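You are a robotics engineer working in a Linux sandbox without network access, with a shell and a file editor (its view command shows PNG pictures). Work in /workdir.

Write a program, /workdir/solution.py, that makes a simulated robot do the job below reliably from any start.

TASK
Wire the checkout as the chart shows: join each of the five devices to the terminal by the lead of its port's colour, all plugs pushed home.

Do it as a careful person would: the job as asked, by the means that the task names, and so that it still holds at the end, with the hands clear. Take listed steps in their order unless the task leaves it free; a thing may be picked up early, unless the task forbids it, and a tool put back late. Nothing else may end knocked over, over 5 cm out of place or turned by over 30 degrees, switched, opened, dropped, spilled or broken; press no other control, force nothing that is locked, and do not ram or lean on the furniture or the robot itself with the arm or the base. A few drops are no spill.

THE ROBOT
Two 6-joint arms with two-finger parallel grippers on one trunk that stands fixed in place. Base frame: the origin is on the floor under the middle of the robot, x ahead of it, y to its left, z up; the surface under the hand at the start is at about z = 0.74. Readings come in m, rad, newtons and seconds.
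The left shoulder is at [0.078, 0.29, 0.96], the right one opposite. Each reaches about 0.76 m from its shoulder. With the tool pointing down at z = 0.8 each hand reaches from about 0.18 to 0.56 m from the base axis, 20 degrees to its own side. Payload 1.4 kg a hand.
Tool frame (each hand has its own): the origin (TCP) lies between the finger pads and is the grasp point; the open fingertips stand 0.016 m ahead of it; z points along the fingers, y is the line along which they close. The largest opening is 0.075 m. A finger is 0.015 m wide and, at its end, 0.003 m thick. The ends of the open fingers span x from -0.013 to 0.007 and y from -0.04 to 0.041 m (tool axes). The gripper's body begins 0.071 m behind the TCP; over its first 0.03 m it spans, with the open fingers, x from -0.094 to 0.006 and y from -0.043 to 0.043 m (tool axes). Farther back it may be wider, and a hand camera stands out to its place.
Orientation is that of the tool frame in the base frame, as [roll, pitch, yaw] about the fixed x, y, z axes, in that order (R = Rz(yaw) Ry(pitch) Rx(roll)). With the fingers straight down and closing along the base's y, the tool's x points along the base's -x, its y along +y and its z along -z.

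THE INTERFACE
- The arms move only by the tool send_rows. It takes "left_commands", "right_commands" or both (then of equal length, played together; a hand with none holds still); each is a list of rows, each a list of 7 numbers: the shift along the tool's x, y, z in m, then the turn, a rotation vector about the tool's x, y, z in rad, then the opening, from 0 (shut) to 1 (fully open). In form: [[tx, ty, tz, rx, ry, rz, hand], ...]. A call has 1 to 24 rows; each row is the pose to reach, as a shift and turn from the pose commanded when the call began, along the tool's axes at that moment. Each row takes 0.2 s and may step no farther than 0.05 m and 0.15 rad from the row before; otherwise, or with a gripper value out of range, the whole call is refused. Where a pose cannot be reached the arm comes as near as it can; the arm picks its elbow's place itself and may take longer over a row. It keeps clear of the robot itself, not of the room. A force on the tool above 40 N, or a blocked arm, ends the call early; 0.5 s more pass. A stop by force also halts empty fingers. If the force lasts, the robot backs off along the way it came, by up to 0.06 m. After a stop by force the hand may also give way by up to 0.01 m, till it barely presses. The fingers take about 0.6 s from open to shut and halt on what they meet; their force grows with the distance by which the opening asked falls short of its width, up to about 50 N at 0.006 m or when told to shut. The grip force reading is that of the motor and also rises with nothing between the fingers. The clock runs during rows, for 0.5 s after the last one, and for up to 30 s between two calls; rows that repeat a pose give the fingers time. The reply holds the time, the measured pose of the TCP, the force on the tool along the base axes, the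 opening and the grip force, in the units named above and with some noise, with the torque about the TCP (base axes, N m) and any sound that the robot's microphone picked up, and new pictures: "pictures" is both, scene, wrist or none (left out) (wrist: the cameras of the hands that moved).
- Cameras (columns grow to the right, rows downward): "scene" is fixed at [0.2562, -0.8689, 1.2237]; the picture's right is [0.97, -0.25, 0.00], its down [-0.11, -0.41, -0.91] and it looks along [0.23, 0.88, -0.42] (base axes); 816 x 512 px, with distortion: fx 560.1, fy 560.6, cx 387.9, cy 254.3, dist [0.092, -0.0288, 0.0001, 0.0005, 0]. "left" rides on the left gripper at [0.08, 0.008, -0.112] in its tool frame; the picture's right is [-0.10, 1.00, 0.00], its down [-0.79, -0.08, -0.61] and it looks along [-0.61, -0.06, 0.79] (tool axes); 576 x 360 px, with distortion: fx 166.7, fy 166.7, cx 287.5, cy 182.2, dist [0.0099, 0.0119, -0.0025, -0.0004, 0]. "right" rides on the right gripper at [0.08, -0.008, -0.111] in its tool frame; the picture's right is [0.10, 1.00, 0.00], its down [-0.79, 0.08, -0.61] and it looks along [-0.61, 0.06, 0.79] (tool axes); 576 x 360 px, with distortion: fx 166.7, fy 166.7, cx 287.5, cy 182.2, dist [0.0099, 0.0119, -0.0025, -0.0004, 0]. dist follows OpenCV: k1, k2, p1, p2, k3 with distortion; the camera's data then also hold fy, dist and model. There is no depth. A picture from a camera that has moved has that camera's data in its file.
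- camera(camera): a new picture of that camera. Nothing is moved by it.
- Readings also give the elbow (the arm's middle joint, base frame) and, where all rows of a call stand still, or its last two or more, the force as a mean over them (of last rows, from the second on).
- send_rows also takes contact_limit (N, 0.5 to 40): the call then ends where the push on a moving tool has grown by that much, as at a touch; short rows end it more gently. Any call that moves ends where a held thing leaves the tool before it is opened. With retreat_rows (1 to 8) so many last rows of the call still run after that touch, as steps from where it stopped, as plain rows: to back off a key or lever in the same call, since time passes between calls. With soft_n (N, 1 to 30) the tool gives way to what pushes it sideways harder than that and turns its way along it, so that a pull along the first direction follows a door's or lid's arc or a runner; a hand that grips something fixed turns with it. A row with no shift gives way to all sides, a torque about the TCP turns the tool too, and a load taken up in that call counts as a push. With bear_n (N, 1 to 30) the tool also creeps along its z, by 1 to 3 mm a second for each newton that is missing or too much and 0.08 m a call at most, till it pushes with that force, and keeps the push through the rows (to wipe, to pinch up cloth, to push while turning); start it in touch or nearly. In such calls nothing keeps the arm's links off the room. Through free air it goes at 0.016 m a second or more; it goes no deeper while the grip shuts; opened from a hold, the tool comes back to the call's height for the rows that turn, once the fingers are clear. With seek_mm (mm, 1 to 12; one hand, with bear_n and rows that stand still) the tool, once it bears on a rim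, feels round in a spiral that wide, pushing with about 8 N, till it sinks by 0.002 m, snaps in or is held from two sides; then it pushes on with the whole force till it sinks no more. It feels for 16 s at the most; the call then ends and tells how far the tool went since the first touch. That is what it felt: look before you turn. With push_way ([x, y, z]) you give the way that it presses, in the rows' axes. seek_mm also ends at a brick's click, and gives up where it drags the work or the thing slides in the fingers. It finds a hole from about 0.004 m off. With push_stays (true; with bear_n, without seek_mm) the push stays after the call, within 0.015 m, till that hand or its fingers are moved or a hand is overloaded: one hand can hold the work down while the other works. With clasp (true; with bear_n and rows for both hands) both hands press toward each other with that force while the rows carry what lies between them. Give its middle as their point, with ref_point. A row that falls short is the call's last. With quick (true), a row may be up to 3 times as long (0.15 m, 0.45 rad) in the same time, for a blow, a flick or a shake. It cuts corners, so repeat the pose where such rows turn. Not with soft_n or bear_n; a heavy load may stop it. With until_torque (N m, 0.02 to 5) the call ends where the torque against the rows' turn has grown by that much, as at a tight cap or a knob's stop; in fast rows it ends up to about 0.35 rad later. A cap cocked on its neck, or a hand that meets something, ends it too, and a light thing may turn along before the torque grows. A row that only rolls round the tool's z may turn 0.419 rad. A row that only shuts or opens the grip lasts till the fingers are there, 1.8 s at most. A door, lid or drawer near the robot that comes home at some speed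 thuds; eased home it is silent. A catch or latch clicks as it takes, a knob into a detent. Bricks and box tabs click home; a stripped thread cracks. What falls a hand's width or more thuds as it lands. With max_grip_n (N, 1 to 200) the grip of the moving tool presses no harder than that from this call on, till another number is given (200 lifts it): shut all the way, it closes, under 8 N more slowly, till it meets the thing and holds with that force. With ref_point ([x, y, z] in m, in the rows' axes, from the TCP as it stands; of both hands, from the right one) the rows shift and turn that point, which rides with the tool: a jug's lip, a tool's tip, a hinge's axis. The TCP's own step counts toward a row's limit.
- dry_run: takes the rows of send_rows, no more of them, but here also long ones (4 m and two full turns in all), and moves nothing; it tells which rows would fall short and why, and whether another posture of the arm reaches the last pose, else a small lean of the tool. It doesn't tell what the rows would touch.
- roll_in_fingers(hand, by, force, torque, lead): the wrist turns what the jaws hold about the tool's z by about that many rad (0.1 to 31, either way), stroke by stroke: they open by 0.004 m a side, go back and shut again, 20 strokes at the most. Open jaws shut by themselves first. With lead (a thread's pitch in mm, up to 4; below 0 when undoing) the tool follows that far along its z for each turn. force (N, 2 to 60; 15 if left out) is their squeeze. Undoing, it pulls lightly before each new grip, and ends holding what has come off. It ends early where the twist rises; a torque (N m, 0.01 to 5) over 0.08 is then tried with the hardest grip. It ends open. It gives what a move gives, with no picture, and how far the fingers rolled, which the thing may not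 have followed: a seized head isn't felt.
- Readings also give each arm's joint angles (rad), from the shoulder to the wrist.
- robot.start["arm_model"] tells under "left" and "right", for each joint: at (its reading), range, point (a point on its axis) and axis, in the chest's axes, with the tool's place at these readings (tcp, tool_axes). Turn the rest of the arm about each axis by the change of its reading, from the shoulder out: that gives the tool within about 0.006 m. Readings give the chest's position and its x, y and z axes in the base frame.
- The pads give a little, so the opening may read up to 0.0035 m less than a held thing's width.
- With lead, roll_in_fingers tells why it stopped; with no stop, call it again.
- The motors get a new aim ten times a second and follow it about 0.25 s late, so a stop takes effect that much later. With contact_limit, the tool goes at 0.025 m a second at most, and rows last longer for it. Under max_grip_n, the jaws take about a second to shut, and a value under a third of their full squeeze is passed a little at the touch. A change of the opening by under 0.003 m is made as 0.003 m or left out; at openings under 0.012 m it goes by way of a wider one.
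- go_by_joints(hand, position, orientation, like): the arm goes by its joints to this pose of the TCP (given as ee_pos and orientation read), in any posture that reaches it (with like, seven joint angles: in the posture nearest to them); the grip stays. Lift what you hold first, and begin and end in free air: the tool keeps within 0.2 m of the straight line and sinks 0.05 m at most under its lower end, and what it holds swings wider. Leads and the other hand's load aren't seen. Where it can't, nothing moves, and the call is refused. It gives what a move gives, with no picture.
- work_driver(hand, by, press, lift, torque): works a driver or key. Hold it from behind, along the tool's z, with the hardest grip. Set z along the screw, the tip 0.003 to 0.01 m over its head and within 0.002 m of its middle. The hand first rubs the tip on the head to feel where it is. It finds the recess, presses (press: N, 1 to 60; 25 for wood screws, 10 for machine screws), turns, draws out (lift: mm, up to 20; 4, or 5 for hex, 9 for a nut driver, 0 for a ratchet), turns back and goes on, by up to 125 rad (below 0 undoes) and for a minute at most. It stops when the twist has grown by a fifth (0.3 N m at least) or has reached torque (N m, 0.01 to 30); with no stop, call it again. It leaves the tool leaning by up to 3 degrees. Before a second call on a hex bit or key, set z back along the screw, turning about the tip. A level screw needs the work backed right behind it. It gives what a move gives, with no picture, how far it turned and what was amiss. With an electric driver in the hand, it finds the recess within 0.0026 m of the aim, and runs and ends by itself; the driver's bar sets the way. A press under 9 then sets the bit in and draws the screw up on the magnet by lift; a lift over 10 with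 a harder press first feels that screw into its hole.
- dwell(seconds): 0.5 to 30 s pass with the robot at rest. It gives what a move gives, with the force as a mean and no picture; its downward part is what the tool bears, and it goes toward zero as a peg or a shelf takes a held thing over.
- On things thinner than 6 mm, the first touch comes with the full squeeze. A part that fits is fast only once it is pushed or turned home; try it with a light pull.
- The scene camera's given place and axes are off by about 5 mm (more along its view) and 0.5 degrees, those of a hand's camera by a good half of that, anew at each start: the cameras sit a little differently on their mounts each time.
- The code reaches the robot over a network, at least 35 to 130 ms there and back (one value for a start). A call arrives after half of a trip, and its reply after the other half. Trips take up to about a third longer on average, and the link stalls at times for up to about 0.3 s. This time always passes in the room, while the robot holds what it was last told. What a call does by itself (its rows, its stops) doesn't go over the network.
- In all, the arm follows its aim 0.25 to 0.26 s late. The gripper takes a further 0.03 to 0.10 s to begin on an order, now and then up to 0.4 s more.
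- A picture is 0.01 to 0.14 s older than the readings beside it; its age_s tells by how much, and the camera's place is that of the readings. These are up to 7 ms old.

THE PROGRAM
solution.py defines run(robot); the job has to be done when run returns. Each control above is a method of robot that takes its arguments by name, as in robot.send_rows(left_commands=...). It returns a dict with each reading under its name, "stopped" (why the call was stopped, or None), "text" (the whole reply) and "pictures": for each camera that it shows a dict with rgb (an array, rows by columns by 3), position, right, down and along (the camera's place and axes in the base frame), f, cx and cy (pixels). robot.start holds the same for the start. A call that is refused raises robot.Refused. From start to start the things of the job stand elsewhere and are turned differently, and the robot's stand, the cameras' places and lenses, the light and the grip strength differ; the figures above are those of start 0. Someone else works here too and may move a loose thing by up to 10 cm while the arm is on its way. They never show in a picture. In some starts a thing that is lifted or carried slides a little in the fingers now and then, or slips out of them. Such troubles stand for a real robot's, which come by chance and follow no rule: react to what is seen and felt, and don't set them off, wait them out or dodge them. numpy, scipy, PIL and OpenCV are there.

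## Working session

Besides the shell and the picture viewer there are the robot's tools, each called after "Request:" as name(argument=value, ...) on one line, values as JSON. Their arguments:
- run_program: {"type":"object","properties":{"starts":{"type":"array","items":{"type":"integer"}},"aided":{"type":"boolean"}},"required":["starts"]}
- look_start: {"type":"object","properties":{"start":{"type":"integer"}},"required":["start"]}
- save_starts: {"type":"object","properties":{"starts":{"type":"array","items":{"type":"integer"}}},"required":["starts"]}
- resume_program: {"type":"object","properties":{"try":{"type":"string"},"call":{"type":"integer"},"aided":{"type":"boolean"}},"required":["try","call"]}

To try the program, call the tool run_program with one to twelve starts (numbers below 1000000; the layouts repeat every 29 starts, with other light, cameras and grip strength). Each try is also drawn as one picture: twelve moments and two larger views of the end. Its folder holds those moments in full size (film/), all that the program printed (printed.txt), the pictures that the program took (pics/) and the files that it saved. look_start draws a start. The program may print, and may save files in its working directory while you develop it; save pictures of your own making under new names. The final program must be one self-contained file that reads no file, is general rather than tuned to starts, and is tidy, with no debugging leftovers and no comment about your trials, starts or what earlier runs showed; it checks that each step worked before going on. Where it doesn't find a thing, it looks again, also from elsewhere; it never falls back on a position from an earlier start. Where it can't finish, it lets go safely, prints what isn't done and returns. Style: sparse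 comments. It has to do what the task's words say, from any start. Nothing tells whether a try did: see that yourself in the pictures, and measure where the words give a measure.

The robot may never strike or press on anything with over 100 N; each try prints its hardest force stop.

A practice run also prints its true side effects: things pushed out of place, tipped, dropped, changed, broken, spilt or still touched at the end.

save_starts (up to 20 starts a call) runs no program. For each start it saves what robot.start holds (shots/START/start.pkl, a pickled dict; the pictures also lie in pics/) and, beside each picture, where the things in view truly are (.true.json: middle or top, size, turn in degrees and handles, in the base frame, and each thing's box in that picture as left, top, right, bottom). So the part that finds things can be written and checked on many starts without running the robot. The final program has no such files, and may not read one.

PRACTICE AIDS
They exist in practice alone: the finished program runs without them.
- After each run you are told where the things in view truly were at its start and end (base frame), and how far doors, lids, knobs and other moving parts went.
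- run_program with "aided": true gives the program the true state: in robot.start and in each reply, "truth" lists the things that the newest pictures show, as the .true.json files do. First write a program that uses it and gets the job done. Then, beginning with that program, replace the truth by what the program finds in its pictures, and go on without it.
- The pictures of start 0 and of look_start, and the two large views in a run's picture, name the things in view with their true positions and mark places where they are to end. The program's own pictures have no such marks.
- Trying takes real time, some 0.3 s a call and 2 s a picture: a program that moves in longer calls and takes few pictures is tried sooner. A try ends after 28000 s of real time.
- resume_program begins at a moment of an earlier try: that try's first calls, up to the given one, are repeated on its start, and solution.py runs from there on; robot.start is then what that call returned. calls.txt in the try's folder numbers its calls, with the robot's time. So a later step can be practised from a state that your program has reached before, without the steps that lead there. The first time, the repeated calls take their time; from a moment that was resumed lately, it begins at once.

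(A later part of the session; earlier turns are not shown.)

Request:
run_program(starts=[5001,12345,23456,34567,45678,56789,67890,78901,89012,101112,131415,161718])

```text
start 5001: the program ran to its end; ended at 697 s after 581 calls; force stops 0; side effects: none; picture: runs/056_start5001/film.png
truly, at the start (base frame, m): blue lead middle [0.415, 0.144, 0.743]; blue plug middle [0.46, 0.191, 0.748], turned -99.0 degrees; blue plug middle [0.442, 0.085, 0.748], turned -99.0 degrees; red lead middle [0.408, -0.031, 0.743]; red plug middle [0.432, 0.028, 0.748], turned -79.0 degrees; red plug middle [0.452, -0.078, 0.748], turned -79.0 degrees; green lead middle [0.326, 0.232, 0.743]; green plug middle [0.367, 0.281, 0.748], turned -97.0 degrees; green plug middle [0.354, 0.174, 0.748], turned -97.0 degrees; yellow lead middle [0.464, -0.404, 0.743]; yellow plug middle [0.459, -0.34, 0.748], turned -53.0 degrees; yellow plug middle [0.524, -0.427, 0.748], turned -53.0 degrees; white lead middle [0.417, -0.177, 0.743]; white plug middle [0.471, -0.141, 0.748], turned -111.0 degrees; white plug middle [0.432, -0.241, 0.748], turned -111.0 degrees
truly, at the end (base frame, m): blue lead middle [0.464, 0.14, 0.766]; blue plug middle [0.511, 0.245, 0.774], turned -90.0 degrees; blue plug middle [0.511, 0.036, 0.774], turned -90.0 degrees; red lead middle [0.474, 0.105, 0.761]; red plug middle [0.509, 0.143, 0.774], turned -90.0 degrees; red plug middle [0.509, 0.072, 0.774], turned -90.0 degrees; green lead middle [0.471, -0.09, 0.76]; green plug middle [0.509, -0.036, 0.774], turned -90.0 degrees; green plug middle [0.509, -0.146, 0.774], turned -89.0 degrees; yellow lead middle [0.461, -0.113, 0.765]; yellow plug middle [0.509, 0.0, 0.774],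 turned -90.0 degrees; yellow plug middle [0.509, -0.225, 0.773], turned -90.0 degrees; white lead middle [0.461, -0.189, 0.767]; white plug middle [0.511, -0.072, 0.774], turned -90.0 degrees; white plug middle [0.511, -0.305, 0.774], turned -91.0 degrees; orange t-shirt middle [0.461, -0.558, 0.766], its own corners (two of the hem, then the upper outer ends) [[0.468, -0.54, 0.741], [0.41, -0.574, 0.741], [0.374, -0.596, 0.745], [0.534, -0.492, 0.741]], the middle of its top edge [0.346, -0.558, 0.741], 24% lying open
All ten plugs are home.

start 12345: the program ran to its end; ended at 822 s after 665 calls; force stops 0; side effects: none; picture: runs/056_start12345/film.png
truly, at the start (base frame, m): blue lead middle [0.342, 0.06, 0.743]; blue plug middle [0.398, 0.093, 0.748], turned -115.0 degrees; blue plug middle [0.352, -0.004, 0.748], turned -115.0 degrees; red lead middle [0.462, -0.025, 0.743]; red plug middle [0.495, 0.03, 0.748], turned -88.0 degrees; red plug middle [0.499, -0.078, 0.748], turned -88.0 degrees; green lead middle [0.433, 0.268, 0.743]; green plug middle [0.45, 0.329, 0.748], turned -73.0 degrees; green plug middle [0.482, 0.226, 0.748], turned -73.0 degrees; yellow lead middle [0.42, -0.362, 0.743]; yellow plug middle [0.415, -0.298, 0.748], turned -53.0 degrees; yellow plug middle [0.48, -0.385, 0.748], turned -53.0 degrees; white lead middle [0.423, -0.161, 0.743]; white plug middle [0.475, -0.123, 0.748], turned -109.0 degrees; white plug middle [0.44, -0.225, 0.748], turned -109.0 degrees
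truly, at the end (base frame, m): blue lead middle [0.463, 0.14, 0.763]; blue plug middle [0.511, 0.245, 0.774], turned -90.0 degrees; blue plug middle [0.511, 0.036, 0.774], turned -90.0 degrees; red lead middle [0.473, 0.106, 0.764]; red plug middle [0.509, 0.143, 0.774], turned -90.0 degrees; red plug middle [0.509, 0.072, 0.774], turned -90.0 degrees; green lead middle [0.471, -0.089, 0.761]; green plug middle [0.509, -0.036, 0.774], turned -90.0 degrees; green plug middle [0.509, -0.145, 0.774], turned -90.0 degrees; yellow lead middle [0.461, -0.113, 0.765]; yellow plug middle [0.509, 0.0, 0.774], turned -90.0 degrees; yellow plug middle [0.509, -0.225, 0.774], turned -91.0 degrees; white lead middle [0.461, -0.189, 0.767]; white plug middle [0.511, -0.072, 0.774], turned -90.0 degrees; white plug middle [0.511, -0.305, 0.774], turned -91.0 degrees; orange t-shirt middle [0.461, -0.558, 0.766], its own corners (two of the hem, then the upper outer ends) [[0.469, -0.54, 0.741], [0.41, -0.574, 0.741], [0.374, -0.596, 0.745], [0.534, -0.492, 0.741]], the middle of its top edge [0.346, -0.558, 0.741], 24% lying open
All ten plugs are home.

start 23456: the program ran to its end; ended at 861 s after 684 calls; force stops 0; side effects: none; picture: runs/056_start23456/film.png
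truly, at the start (base frame, m): blue lead middle [0.251, 0.365, 0.743]; blue plug middle [0.243, 0.429, 0.748], turned -49.0 degrees; blue plug middle [0.314, 0.348, 0.748], turned -49.0 degrees; red lead middle [0.331, 0.223, 0.743]; red plug middle [0.305, 0.283, 0.748], turned -34.0 degrees; red plug middle [0.395, 0.223, 0.748], turned -34.0 degrees; green lead middle [0.122, 0.524, 0.743]; green plug middle [0.102, 0.585, 0.748], turned -39.0 degrees; green plug middle [0.186, 0.517, 0.748], turned -39.0 degrees; yellow lead middle [0.481, -0.008, 0.743]; yellow plug middle [0.499, 0.053, 0.748], turned -74.0 degrees; yellow plug middle [0.528, -0.051, 0.748], turned -74.0 degrees; white lead middle [0.483, 0.141, 0.743]; white plug middle [0.454, 0.199, 0.748], turned -29.0 degrees; white plug middle [0.549, 0.147, 0.748], turned -29.0 degrees; wiring chart middle [0.584, 0.541, 0.873], turned -46.0 degrees
truly, at the end (base frame, m): blue lead middle [0.241, 0.394, 0.769]; blue plug middle [0.371, 0.352, 0.774], turned -45.0 degrees; blue plug middle [0.224, 0.499, 0.774], turned -44.0 degrees; red lead middle [0.29, 0.372, 0.775]; red plug middle [0.344, 0.376, 0.774], turned -45.0 degrees; red plug middle [0.294, 0.426, 0.775], turned -45.0 degrees; green lead middle [0.431, 0.235, 0.761]; green plug middle [0.421, 0.299, 0.774], turned -45.0 degrees; green plug middle [0.498, 0.222, 0.774], turned -45.0 degrees; yellow lead middle [0.441, 0.211, 0.766]; yellow plug middle [0.395, 0.325, 0.774], turned -45.0 degrees; yellow plug middle [0.554, 0.166, 0.774], turned -45.0 degrees; white lead middle [0.495, 0.157, 0.766]; white plug middle [0.448, 0.275, 0.774], turned -45.0 degrees; white plug middle [0.613, 0.111, 0.774], turned -46.0 degrees; wiring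 chart middle [0.584, 0.541, 0.873], turned -46.0 degrees
All ten plugs are home.

start 34567: the program ran to its end; ended at 607 s after 505 calls; force stops 0; side effects: none; picture: runs/056_start34567/film.png
truly, at the start (base frame, m): blue lead middle [0.394, 0.216, 0.743]; blue plug middle [0.411, 0.279, 0.748], turned -71.0 degrees; blue plug middle [0.447, 0.177, 0.748], turned -70.0 degrees; red lead middle [0.418, 0.077, 0.743]; red plug middle [0.456, 0.129, 0.748], turned -93.0 degrees; red plug middle [0.45, 0.021, 0.748], turned -93.0 degrees; green lead middle [0.31, 0.346, 0.743]; green plug middle [0.369, 0.369, 0.748], turned -126.0 degrees; green plug middle [0.306, 0.282, 0.748], turned -126.0 degrees; yellow lead middle [0.387, -0.246, 0.743]; yellow plug middle [0.418, -0.19, 0.748], turned -86.0 degrees; yellow plug middle [0.425, -0.298, 0.748], turned -86.0 degrees; white lead middle [0.365, -0.079, 0.743]; white plug middle [0.401, -0.026, 0.748], turned -89.0 degrees; white plug middle [0.403, -0.134, 0.748], turned -89.0 degrees
truly, at the end (base frame, m): blue lead middle [0.463, 0.24, 0.763]; blue plug middle [0.511, 0.345, 0.774], turned -90.0 degrees; blue plug middle [0.511, 0.136, 0.774], turned -90.0 degrees; red lead middle [0.473, 0.205, 0.764]; red plug middle [0.509, 0.243, 0.774], turned -90.0 degrees; red plug middle [0.509, 0.172, 0.774], turned -90.0 degrees; green lead middle [0.471, 0.012, 0.761]; green plug middle [0.509, 0.064, 0.774], turned -90.0 degrees; green plug middle [0.509, -0.045, 0.774], turned -90.0 degrees; yellow lead middle [0.462, -0.013, 0.766]; yellow plug middle [0.509, 0.1, 0.774], turned -89.0 degrees; yellow plug middle [0.509, -0.125, 0.774], turned -91.0 degrees; white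 lead middle [0.461, -0.089, 0.767]; white plug middle [0.511, 0.027, 0.774], turned -89.0 degrees; white plug middle [0.511, -0.205, 0.774], turned -90.0 degrees; orange t-shirt middle [0.461, -0.458, 0.766], its own corners (two of the hem, then the upper outer ends) [[0.469, -0.44, 0.741], [0.41, -0.474, 0.741], [0.374, -0.496, 0.745], [0.534, -0.392, 0.741]], the middle of its top edge [0.346, -0.458, 0.741], 24% lying open
All ten plugs are home.

start 45678: the program ran to its end; ended at 688 s after 560 calls; force stops 0; side effects: none; picture: runs/056_start45678/film.png
truly, at the start (base frame, m): blue lead middle [0.417, 0.147, 0.743]; blue plug middle [0.472, 0.182, 0.748], turned -113.0 degrees; blue plug middle [0.429, 0.083, 0.748], turned -113.0 degrees; red lead middle [0.46, 0.043, 0.746]; red plug middle [0.5, 0.095, 0.748], turned -115.0 degrees; red plug middle [0.455, -0.003, 0.748], turned -115.0 degrees; green lead middle [0.342, 0.268, 0.743]; green plug middle [0.35, 0.331, 0.748], turned -65.0 degrees; green plug middle [0.396, 0.233, 0.748], turned -65.0 degrees; yellow lead middle [0.439, -0.37, 0.743]; yellow plug middle [0.486, -0.327, 0.748], turned -105.0 degrees; yellow plug middle [0.458, -0.431, 0.748], turned -105.0 degrees; white lead middle [0.459, -0.104, 0.743]; white plug middle [0.497, -0.052, 0.748], turned -91.0 degrees; white plug middle [0.495, -0.16, 0.748], turned -91.0 degrees
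truly, at the end (base frame, m): blue lead middle [0.484, 0.15, 0.768]; blue plug middle [0.511, 0.244, 0.774], turned -89.0 degrees; blue plug middle [0.51, 0.037, 0.775], turned -94.0 degrees; red lead middle [0.482, 0.084, 0.763]; red plug middle [0.509, 0.143, 0.774], turned -90.0 degrees; red plug middle [0.509, 0.072, 0.774], turned -89.0 degrees; green lead middle [0.471, -0.089, 0.761]; green plug middle [0.509, -0.036, 0.774], turned -90.0 degrees; green plug middle [0.509, -0.145, 0.774], turned -90.0 degrees; yellow lead middle [0.461, -0.113, 0.765]; yellow plug middle [0.509, 0.0, 0.774], turned -90.0 degrees; yellow plug middle [0.509, -0.225, 0.774], turned -90.0 degrees; white lead middle [0.463, -0.191, 0.767]; white plug middle [0.511, -0.072, 0.774], turned -90.0 degrees; white plug middle [0.511, -0.305, 0.774], turned -90.0 degrees; orange t-shirt middle [0.461, -0.558, 0.766], its own corners (two of the hem, then the upper outer ends) [[0.468, -0.54, 0.741], [0.41, -0.574, 0.741], [0.374, -0.596, 0.745], [0.534, -0.492, 0.741]], the middle of its top edge [0.346, -0.558, 0.741], 24% lying open
All ten plugs are home.

start 56789: the program ran to its end; ended at 1053 s after 838 calls; force stops 0; side effects: none; picture: runs/056_start56789/film.png
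truly, at the start (base frame, m): blue lead middle [0.284, 0.407, 0.743]; blue plug middle [0.28, 0.472, 0.748], turned -52.0 degrees; blue plug middle [0.346, 0.386, 0.748], turned -52.0 degrees; red lead middle [0.401, 0.29, 0.743]; red plug middle [0.386, 0.353, 0.748], turned -44.0 degrees; red plug middle [0.464, 0.279, 0.748], turned -43.0 degrees; green lead middle [0.147, 0.518, 0.743]; green plug middle [0.164, 0.58, 0.748], turned -72.0 degrees; green plug middle [0.197, 0.477, 0.748], turned -72.0 degrees; yellow lead middle [0.678, 0.075, 0.743]; yellow plug middle [0.632, 0.12, 0.748], turned -13.0 degrees; yellow plug middle [0.738, 0.1, 0.748], turned -9.0 degrees; white lead middle [0.53, 0.177, 0.743]; white plug middle [0.509, 0.238, 0.748], turned -37.0 degrees; white plug middle [0.596, 0.173, 0.748], turned -37.0 degrees
truly, at the end (base frame, m): blue lead middle [0.275, 0.44, 0.764]; blue plug middle [0.406, 0.387, 0.774], turned -46.0 degrees; blue plug middle [0.259, 0.534, 0.774], turned -45.0 degrees; red lead middle [0.328, 0.408, 0.772]; red plug middle [0.38, 0.411, 0.774], turned -45.0 degrees; red plug middle [0.33, 0.461, 0.774], turned -45.0 degrees; green lead middle [0.467, 0.27, 0.761]; green plug middle [0.456, 0.334, 0.774], turned -44.0 degrees; green plug middle [0.533, 0.257, 0.774], turned -45.0 degrees; yellow lead middle [0.476, 0.247, 0.766]; yellow plug middle [0.431, 0.359, 0.774], turned -43.0 degrees; yellow plug middle [0.589, 0.201, 0.774], turned -47.0 degrees; white lead middle [0.53, 0.192, 0.767]; white plug middle [0.483, 0.311, 0.774], turned -45.0 degrees; white plug middle [0.648, 0.146, 0.774], turned -46.0 degrees; wiring chart middle [0.624, 0.553, 0.873], turned -48.0 degrees
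All ten plugs are home.

start 67890: the program ran to its end; ended at 700 s after 553 calls; force stops 0; side effects: none; picture: runs/056_start67890/film.png
truly, at the start (base frame, m): blue lead middle [0.436, 0.148, 0.743]; blue plug middle [0.492, 0.18, 0.748], turned -116.0 degrees; blue plug middle [0.444, 0.083, 0.748], turned -116.0 degrees; red lead middle [0.389, -0.009, 0.743]; red plug middle [0.441, 0.029, 0.748], turned -111.0 degrees; red plug middle [0.403, -0.072, 0.748], turned -110.0 degrees; green lead middle [0.327, 0.241, 0.743]; green plug middle [0.377, 0.28, 0.748], turned -110.0 degrees; green plug middle [0.341, 0.178, 0.748], turned -110.0 degrees; yellow lead middle [0.419, -0.364, 0.743]; yellow plug middle [0.454, -0.31, 0.748], turned -90.0 degrees; yellow plug middle [0.453, -0.418, 0.748], turned -90.0 degrees; white lead middle [0.455, -0.11, 0.745]; white plug middle [0.498, -0.063, 0.748], turned -100.0 degrees; white plug middle [0.48, -0.169, 0.748], turned -100.0 degrees
truly, at the end (base frame, m): blue lead middle [0.463, 0.14, 0.764]; blue plug middle [0.511, 0.245, 0.774], turned -90.0 degrees; blue plug middle [0.511, 0.036, 0.774], turned -90.0 degrees; red lead middle [0.473, 0.105, 0.764]; red plug middle [0.509, 0.143, 0.774], turned -90.0 degrees; red plug middle [0.509, 0.072, 0.774], turned -90.0 degrees; green lead middle [0.471, -0.089, 0.761]; green plug middle [0.509, -0.036, 0.774], turned -90.0 degrees; green plug middle [0.509, -0.145, 0.774], turned -90.0 degrees; yellow lead middle [0.461, -0.113, 0.765]; yellow plug middle [0.509, 0.0, 0.774], turned -90.0 degrees; yellow plug middle [0.509, -0.225, 0.773], turned -90.0 degrees; white lead middle [0.462, -0.189, 0.768]; white plug middle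 [0.511, -0.072, 0.774], turned -90.0 degrees; white plug middle [0.511, -0.305, 0.774], turned -90.0 degrees; orange t-shirt middle [0.461, -0.558, 0.766], its own corners (two of the hem, then the upper outer ends) [[0.468, -0.54, 0.741], [0.41, -0.574, 0.741], [0.374, -0.596, 0.745], [0.534, -0.492, 0.741]], the middle of its top edge [0.346, -0.558, 0.741], 24% lying open
All ten plugs are home.

start 78901: the program ran to its end; ended at 686 s after 552 calls; force stops 0; side effects: none; picture: runs/056_start78901/film.png
truly, at the start (base frame, m): blue lead middle [0.395, 0.231, 0.743]; blue plug middle [0.423, 0.29, 0.748], turned -81.0 degrees; blue plug middle [0.44, 0.183, 0.748], turned -81.0 degrees; red lead middle [0.339, 0.093, 0.743]; red plug middle [0.362, 0.153, 0.748], turned -78.0 degrees; red plug middle [0.385, 0.048, 0.748], turned -78.0 degrees; green lead middle [0.356, 0.434, 0.743]; green plug middle [0.411, 0.466, 0.748], turned -116.0 degrees; green plug middle [0.363, 0.37, 0.748], turned -116.0 degrees; yellow lead middle [0.259, -0.192, 0.743]; yellow plug middle [0.272, -0.129, 0.748], turned -70.0 degrees; yellow plug middle [0.31, -0.231, 0.748], turned -70.0 degrees; white lead middle [0.355, -0.099, 0.743]; white plug middle [0.37, -0.036, 0.748], turned -68.0 degrees; white plug middle [0.41, -0.136, 0.748], turned -68.0 degrees; orange t-shirt middle [0.411, -0.458, 0.766], its own corners (two of the hem, then the upper outer ends) [[0.419, -0.44, 0.741], [0.36, -0.474, 0.741], [0.324, -0.496, 0.745], [0.484, -0.392, 0.741]], the middle of its top edge [0.296, -0.458, 0.741], 24% lying open
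truly, at the end (base frame, m): blue lead middle [0.414, 0.24, 0.766]; blue plug middle [0.461, 0.345, 0.774], turned -90.0 degrees; blue plug middle [0.461, 0.136, 0.774], turned -90.0 degrees; red lead middle [0.423, 0.206, 0.761]; red plug middle [0.459, 0.243, 0.774], turned -90.0 degrees; red plug middle [0.459, 0.172, 0.774], turned -90.0 degrees; green lead middle [0.421, 0.012, 0.761]; green plug middle [0.459, 0.064, 0.774], turned -90.0 degrees; green plug middle [0.459, -0.045, 0.774], turned -90.0 degrees; yellow lead middle [0.412, -0.014, 0.765]; yellow plug middle [0.459, 0.099, 0.774], turned -88.0 degrees; yellow plug middle [0.459, -0.125, 0.774], turned -92.0 degrees; white lead middle [0.411, -0.089, 0.767]; white plug middle [0.461, 0.028, 0.774], turned -90.0 degrees; white plug middle [0.461, -0.205, 0.774], turned -90.0 degrees; orange t-shirt middle [0.411, -0.458, 0.766], its own corners (two of the hem, then the upper outer ends) [[0.419, -0.44, 0.741], [0.36, -0.474, 0.741], [0.324, -0.496, 0.745], [0.484, -0.392, 0.741]], the middle of its top edge [0.296, -0.458, 0.741], 24% lying open
All ten plugs are home.

start 89012: the program ran to its end; ended at 671 s after 551 calls; force stops 0; side effects: none; picture: runs/056_start89012/film.png
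truly, at the start (base frame, m): blue lead middle [0.423, 0.228, 0.743]; blue plug middle [0.453, 0.285, 0.748], turned -84.0 degrees; blue plug middle [0.465, 0.178, 0.748], turned -84.0 degrees; red lead middle [0.411, 0.072, 0.743]; red plug middle [0.445, 0.127, 0.748], turned -88.0 degrees; red plug middle [0.448, 0.019, 0.748], turned -88.0 degrees; green lead middle [0.468, 0.413, 0.743]; green plug middle [0.511, 0.459, 0.748], turned -101.0 degrees; green plug middle [0.491, 0.353, 0.748], turned -101.0 degrees; yellow lead middle [0.427, -0.227, 0.743]; yellow plug middle [0.469, -0.178, 0.748], turned -98.0 degrees; yellow plug middle [0.453, -0.285, 0.748], turned -98.0 degrees; white lead middle [0.396, -0.086, 0.743]; white plug middle [0.431, -0.031, 0.748], turned -88.0 degrees; white plug middle [0.435, -0.139, 0.748], turned -88.0 degrees; orange t-shirt middle [0.461, -0.458, 0.766], its own corners (two of the hem, then the upper outer ends) [[0.469, -0.44, 0.741], [0.41, -0.474, 0.741], [0.374, -0.496, 0.745], [0.534, -0.392, 0.741]], the middle of its top edge [0.346, -0.458, 0.741], 24% lying open
truly, at the end (base frame, m): blue lead middle [0.463, 0.24, 0.764]; blue plug middle [0.511, 0.345, 0.774], turned -90.0 degrees; blue plug middle [0.511, 0.136, 0.774], turned -90.0 degrees; red lead middle [0.473, 0.206, 0.764]; red plug middle [0.509, 0.243, 0.774], turned -90.0 degrees; red plug middle [0.509, 0.172, 0.774], turned -90.0 degrees; green lead middle [0.471, 0.012, 0.761]; green plug middle [0.509, 0.064, 0.774], turned -90.0 degrees; green plug middle [0.509, -0.045, 0.774], turned -90.0 degrees; yellow lead middle [0.462, -0.012, 0.765]; yellow plug middle [0.509, 0.099, 0.774], turned -89.0 degrees; yellow plug middle [0.509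, -0.124, 0.774], turned -93.0 degrees; white lead middle [0.461, -0.089, 0.767]; white plug middle [0.511, 0.028, 0.774], turned -90.0 degrees; white plug middle [0.511, -0.205, 0.774], turned -90.0 degrees; orange t-shirt middle [0.461, -0.458, 0.766], its own corners (two of the hem, then the upper outer ends) [[0.469, -0.44, 0.741], [0.41, -0.474, 0.741], [0.374, -0.496, 0.745], [0.534, -0.392, 0.741]], the middle of its top edge [0.346, -0.458, 0.741], 24% lying open
All ten plugs are home.

start 101112: the program ran to its end; ended at 769 s after 617 calls; force stops 0; side effects: none; picture: runs/056_start101112/film.png
truly, at the start (base frame, m): blue lead middle [0.42, 0.118, 0.743]; blue plug middle [0.426, 0.182, 0.748], turned -61.0 degrees; blue plug middle [0.479, 0.088, 0.748], turned -61.0 degrees; red lead middle [0.427, -0.008, 0.743]; red plug middle [0.478, 0.031, 0.748], turned -109.0 degrees; red plug middle [0.442, -0.071, 0.748], turned -109.0 degrees; green lead middle [0.446, 0.247, 0.743]; green plug middle [0.42, 0.298, 0.748], turned -34.0 degrees; green plug middle [0.501, 0.196, 0.748], turned -59.0 degrees; yellow lead middle [0.464, -0.347, 0.743]; yellow plug middle [0.472, -0.284, 0.748], turned -65.0 degrees; yellow plug middle [0.518, -0.382, 0.748], turned -65.0 degrees; white lead middle [0.384, -0.17, 0.743]; white plug middle [0.436, -0.132, 0.748], turned -109.0 degrees; white plug middle [0.401, -0.234, 0.748], turned -109.0 degrees
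truly, at the end (base frame, m): blue lead middle [0.464, 0.14, 0.763]; blue plug middle [0.511, 0.245, 0.774], turned -89.0 degrees; blue plug middle [0.511, 0.036, 0.774], turned -91.0 degrees; red lead middle [0.472, 0.103, 0.764]; red plug middle [0.509, 0.143, 0.774], turned -90.0 degrees; red plug middle [0.509, 0.071, 0.773], turned -88.0 degrees; green lead middle [0.477, -0.071, 0.76]; green plug middle [0.509, -0.036, 0.774], turned -90.0 degrees; green plug middle [0.509, -0.145, 0.774], turned -90.0 degrees; yellow lead middle [0.462, -0.114, 0.766]; yellow plug middle [0.509, 0.0, 0.774], turned -89.0 degrees; yellow plug middle [0.509, -0.225, 0.774], turned -91.0 degrees; white lead middle [0.463, -0.188, 0.767]; white plug middle [0.511, -0.072, 0.774], turned -90.0 degrees; white plug middle [0.511, -0.305, 0.774], turned -90.0 degrees; orange t-shirt middle [0.461, -0.558, 0.766], its own corners (two of the hem, then the upper outer ends) [[0.469, -0.54, 0.741], [0.41, -0.574, 0.741], [0.374, -0.596, 0.745], [0.534, -0.492, 0.741]], the middle of its top edge [0.346, -0.558, 0.741], 24% lying open
All ten plugs are home.

start 131415: the program ran to its end; ended at 650 s after 531 calls; force stops 0; side effects: none; picture: runs/056_start131415/film.png
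truly, at the start (base frame, m): blue lead middle [0.355, 0.106, 0.743]; blue plug middle [0.415, 0.131, 0.748], turned -124.0 degrees; blue plug middle [0.355, 0.041, 0.748], turned -124.0 degrees; red lead middle [0.448, 0.082, 0.747]; red plug middle [0.487, 0.133, 0.748], turned -95.0 degrees; red plug middle [0.478, 0.025, 0.748], turned -95.0 degrees; green lead middle [0.491, 0.406, 0.743]; green plug middle [0.552, 0.426, 0.748], turned -129.0 degrees; green plug middle [0.484, 0.342, 0.748], turned -129.0 degrees; yellow lead middle [0.343, -0.288, 0.743]; yellow plug middle [0.347, -0.224, 0.748], turned -61.0 degrees; yellow plug middle [0.399, -0.318, 0.748], turned -61.0 degrees; white lead middle [0.432, -0.068, 0.743]; white plug middle [0.474, -0.018, 0.748], turned -95.0 degrees; white plug middle [0.464, -0.126, 0.748], turned -95.0 degrees
truly, at the end (base frame, m): blue lead middle [0.46, 0.191, 0.766]; blue plug middle [0.511, 0.295, 0.774], turned -90.0 degrees; blue plug middle [0.511, 0.086, 0.773], turned -91.0 degrees; red lead middle [0.474, 0.158, 0.764]; red plug middle [0.509, 0.193, 0.774], turned -90.0 degrees; red plug middle [0.509, 0.122, 0.774], turned -90.0 degrees; green lead middle [0.471, -0.039, 0.761]; green plug middle [0.509, 0.014, 0.774], turned -90.0 degrees; green plug middle [0.509, -0.095, 0.774], turned -90.0 degrees; yellow lead middle [0.461, -0.063, 0.765]; yellow plug middle [0.509, 0.05, 0.774], turned -89.0 degrees; yellow plug middle [0.509, -0.175, 0.774], turned -90.0 degrees; white lead middle [0.462, -0.14, 0.767]; white plug middle [0.511, -0.022, 0.774], turned -90.0 degrees; white plug middle [0.511, -0.255, 0.774], turned -90.0 degrees; orange t-shirt middle [0.461, -0.508, 0.766], its own corners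 (two of the hem, then the upper outer ends) [[0.469, -0.49, 0.741], [0.41, -0.524, 0.741], [0.374, -0.546, 0.745], [0.534, -0.442, 0.741]], the middle of its top edge [0.346, -0.508, 0.741], 24% lying open
All ten plugs are home.

start 161718: the program ran to its end; ended at 800 s after 659 calls; force stops 0; side effects: none; picture: runs/056_start161718/film.png
truly, at the start (base frame, m): blue lead middle [0.41, 0.116, 0.743]; blue plug middle [0.421, 0.18, 0.748], turned -66.0 degrees; blue plug middle [0.465, 0.082, 0.748], turned -66.0 degrees; red lead middle [0.382, -0.019, 0.743]; red plug middle [0.417, 0.035, 0.748], turned -90.0 degrees; red plug middle [0.416, -0.073, 0.748], turned -90.0 degrees; green lead middle [0.444, 0.328, 0.743]; green plug middle [0.469, 0.387, 0.748], turned -81.0 degrees; green plug middle [0.487, 0.28, 0.748], turned -80.0 degrees; yellow lead middle [0.395, -0.324, 0.743]; yellow plug middle [0.433, -0.273, 0.748], turned -94.0 degrees; yellow plug middle [0.425, -0.381, 0.748], turned -94.0 degrees; white lead middle [0.402, -0.176, 0.743]; white plug middle [0.443, -0.125, 0.748], turned -94.0 degrees; white plug middle [0.436, -0.233, 0.748], turned -94.0 degrees
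truly, at the end (base frame, m): blue lead middle [0.464, 0.14, 0.766]; blue plug middle [0.511, 0.245, 0.774], turned -90.0 degrees; blue plug middle [0.511, 0.036, 0.774], turned -90.0 degrees; red lead middle [0.474, 0.105, 0.761]; red plug middle [0.509, 0.143, 0.774], turned -90.0 degrees; red plug middle [0.509, 0.072, 0.774], turned -90.0 degrees; green lead middle [0.471, -0.092, 0.761]; green plug middle [0.509, -0.036, 0.774], turned -90.0 degrees; green plug middle [0.509, -0.145, 0.774], turned -90.0 degrees; yellow lead middle [0.461, -0.117, 0.765]; yellow plug middle [0.508, -0.002, 0.774], turned -87.0 degrees; yellow plug middle [0.509, -0.225, 0.774], turned -90.0 degrees; white lead middle [0.461, -0.189, 0.768]; white plug middle [0.511, -0.072, 0.774], turned -90.0 degrees; white plug middle [0.511, -0.305, 0.774], turned -91.0 degrees; orange t-shirt middle [0.461, -0.558, 0.766], its own corners (two of the hem, then the upper outer ends) [[0.468, -0.54, 0.741], [0.41, -0.574, 0.741], [0.374, -0.596, 0.745], [0.534, -0.492, 0.741]], the middle of its top edge [0.346, -0.558, 0.741], 24% lying open
All ten plugs are home.
```

```bash
cd /workdir && cmp solution.py tmp/solution_056.py && echo same && wc -l solution.py && python -m py_compile solution.py && ls -d runs/056* && ls runs/056_start5001 runs/056_start5001/film; grep -nE "open\(|pickle|truth|imwrite|\.save" solution.py
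```

```text
same
1782 solution.py
runs/056_start101112
runs/056_start12345
runs/056_start131415
runs/056_start161718
runs/056_start23456
runs/056_start34567
runs/056_start45678
runs/056_start5001
runs/056_start56789
runs/056_start67890
runs/056_start78901
runs/056_start89012
runs/056_start5001:
calls.txt
film
film.png
pics
printed.txt
solution.py

runs/056_start5001/film:
00_0s.png
01_35s.png
02_57s.png
03_92s.png
04_128s.png
05_179s.png
06_224s.png
07_308s.png
08_425s.png
09_552s.png
10_614s.png
11_697s.png
```

View /workdir/runs/056_start5001/film.png

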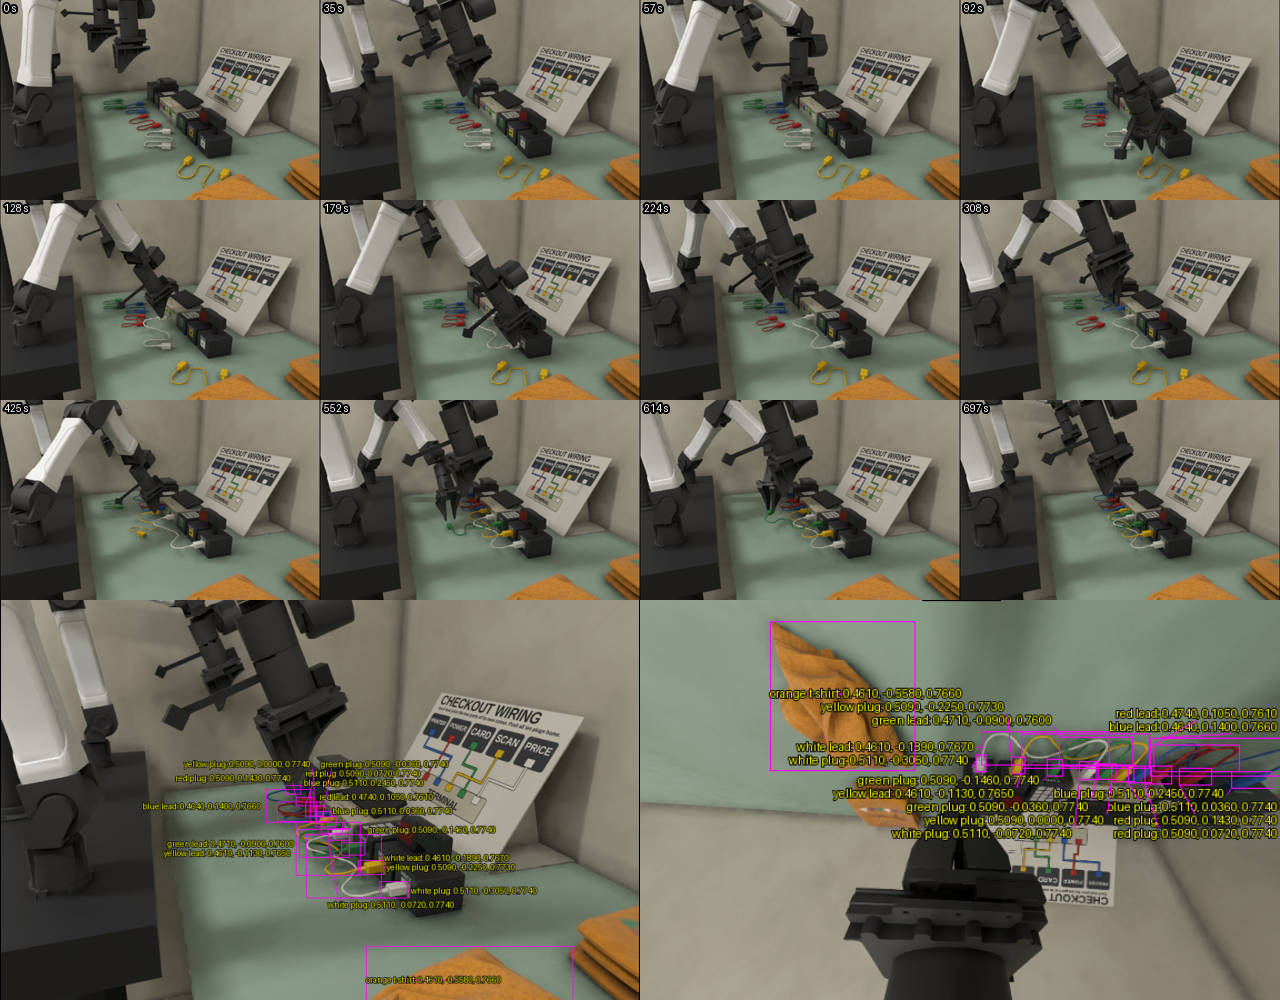

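View /workdir/runs/056_start45678/film.png

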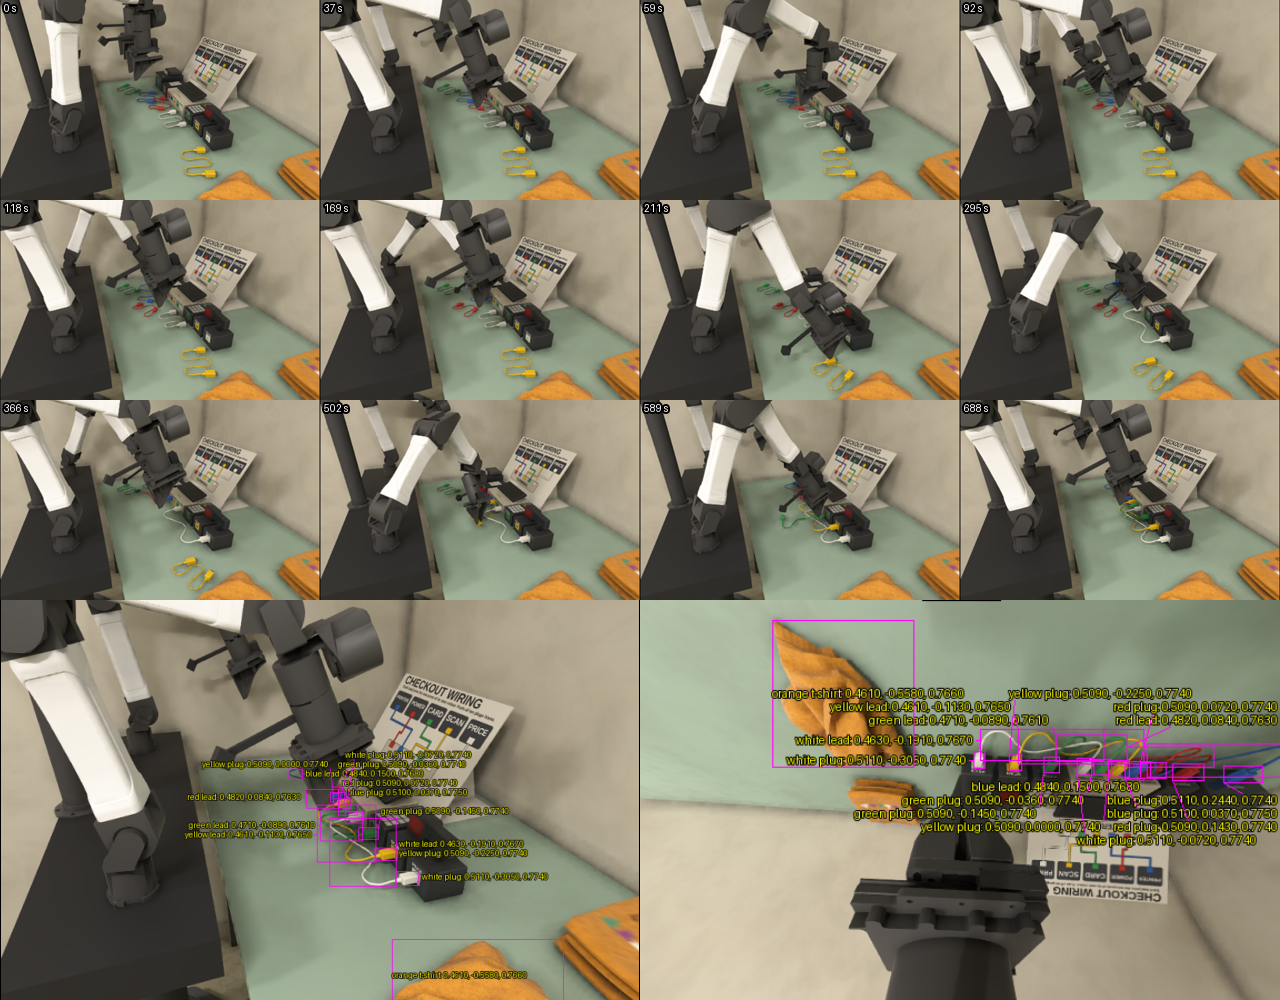

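```bash
cd /workdir && for d in runs/056*; do echo "== $d  $(cmp -s $d/solution.py solution.py && echo samefile)"; cat $d/printed.txt | tail -5; done
```

```text
== runs/056_start101112  samefile
All ten plugs are home.
== runs/056_start12345  samefile
All ten plugs are home.
== runs/056_start131415  samefile
All ten plugs are home.
== runs/056_start161718  samefile
All ten plugs are home.
== runs/056_start23456  samefile
All ten plugs are home.
== runs/056_start34567  samefile
All ten plugs are home.
== runs/056_start45678  samefile
All ten plugs are home.
== runs/056_start5001  samefile
All ten plugs are home.
== runs/056_start56789  samefile
All ten plugs are home.
== runs/056_start67890  samefile
All ten plugs are home.
== runs/056_start78901  samefile
All ten plugs are home.
== runs/056_start89012  samefile
All ten plugs are home.
```

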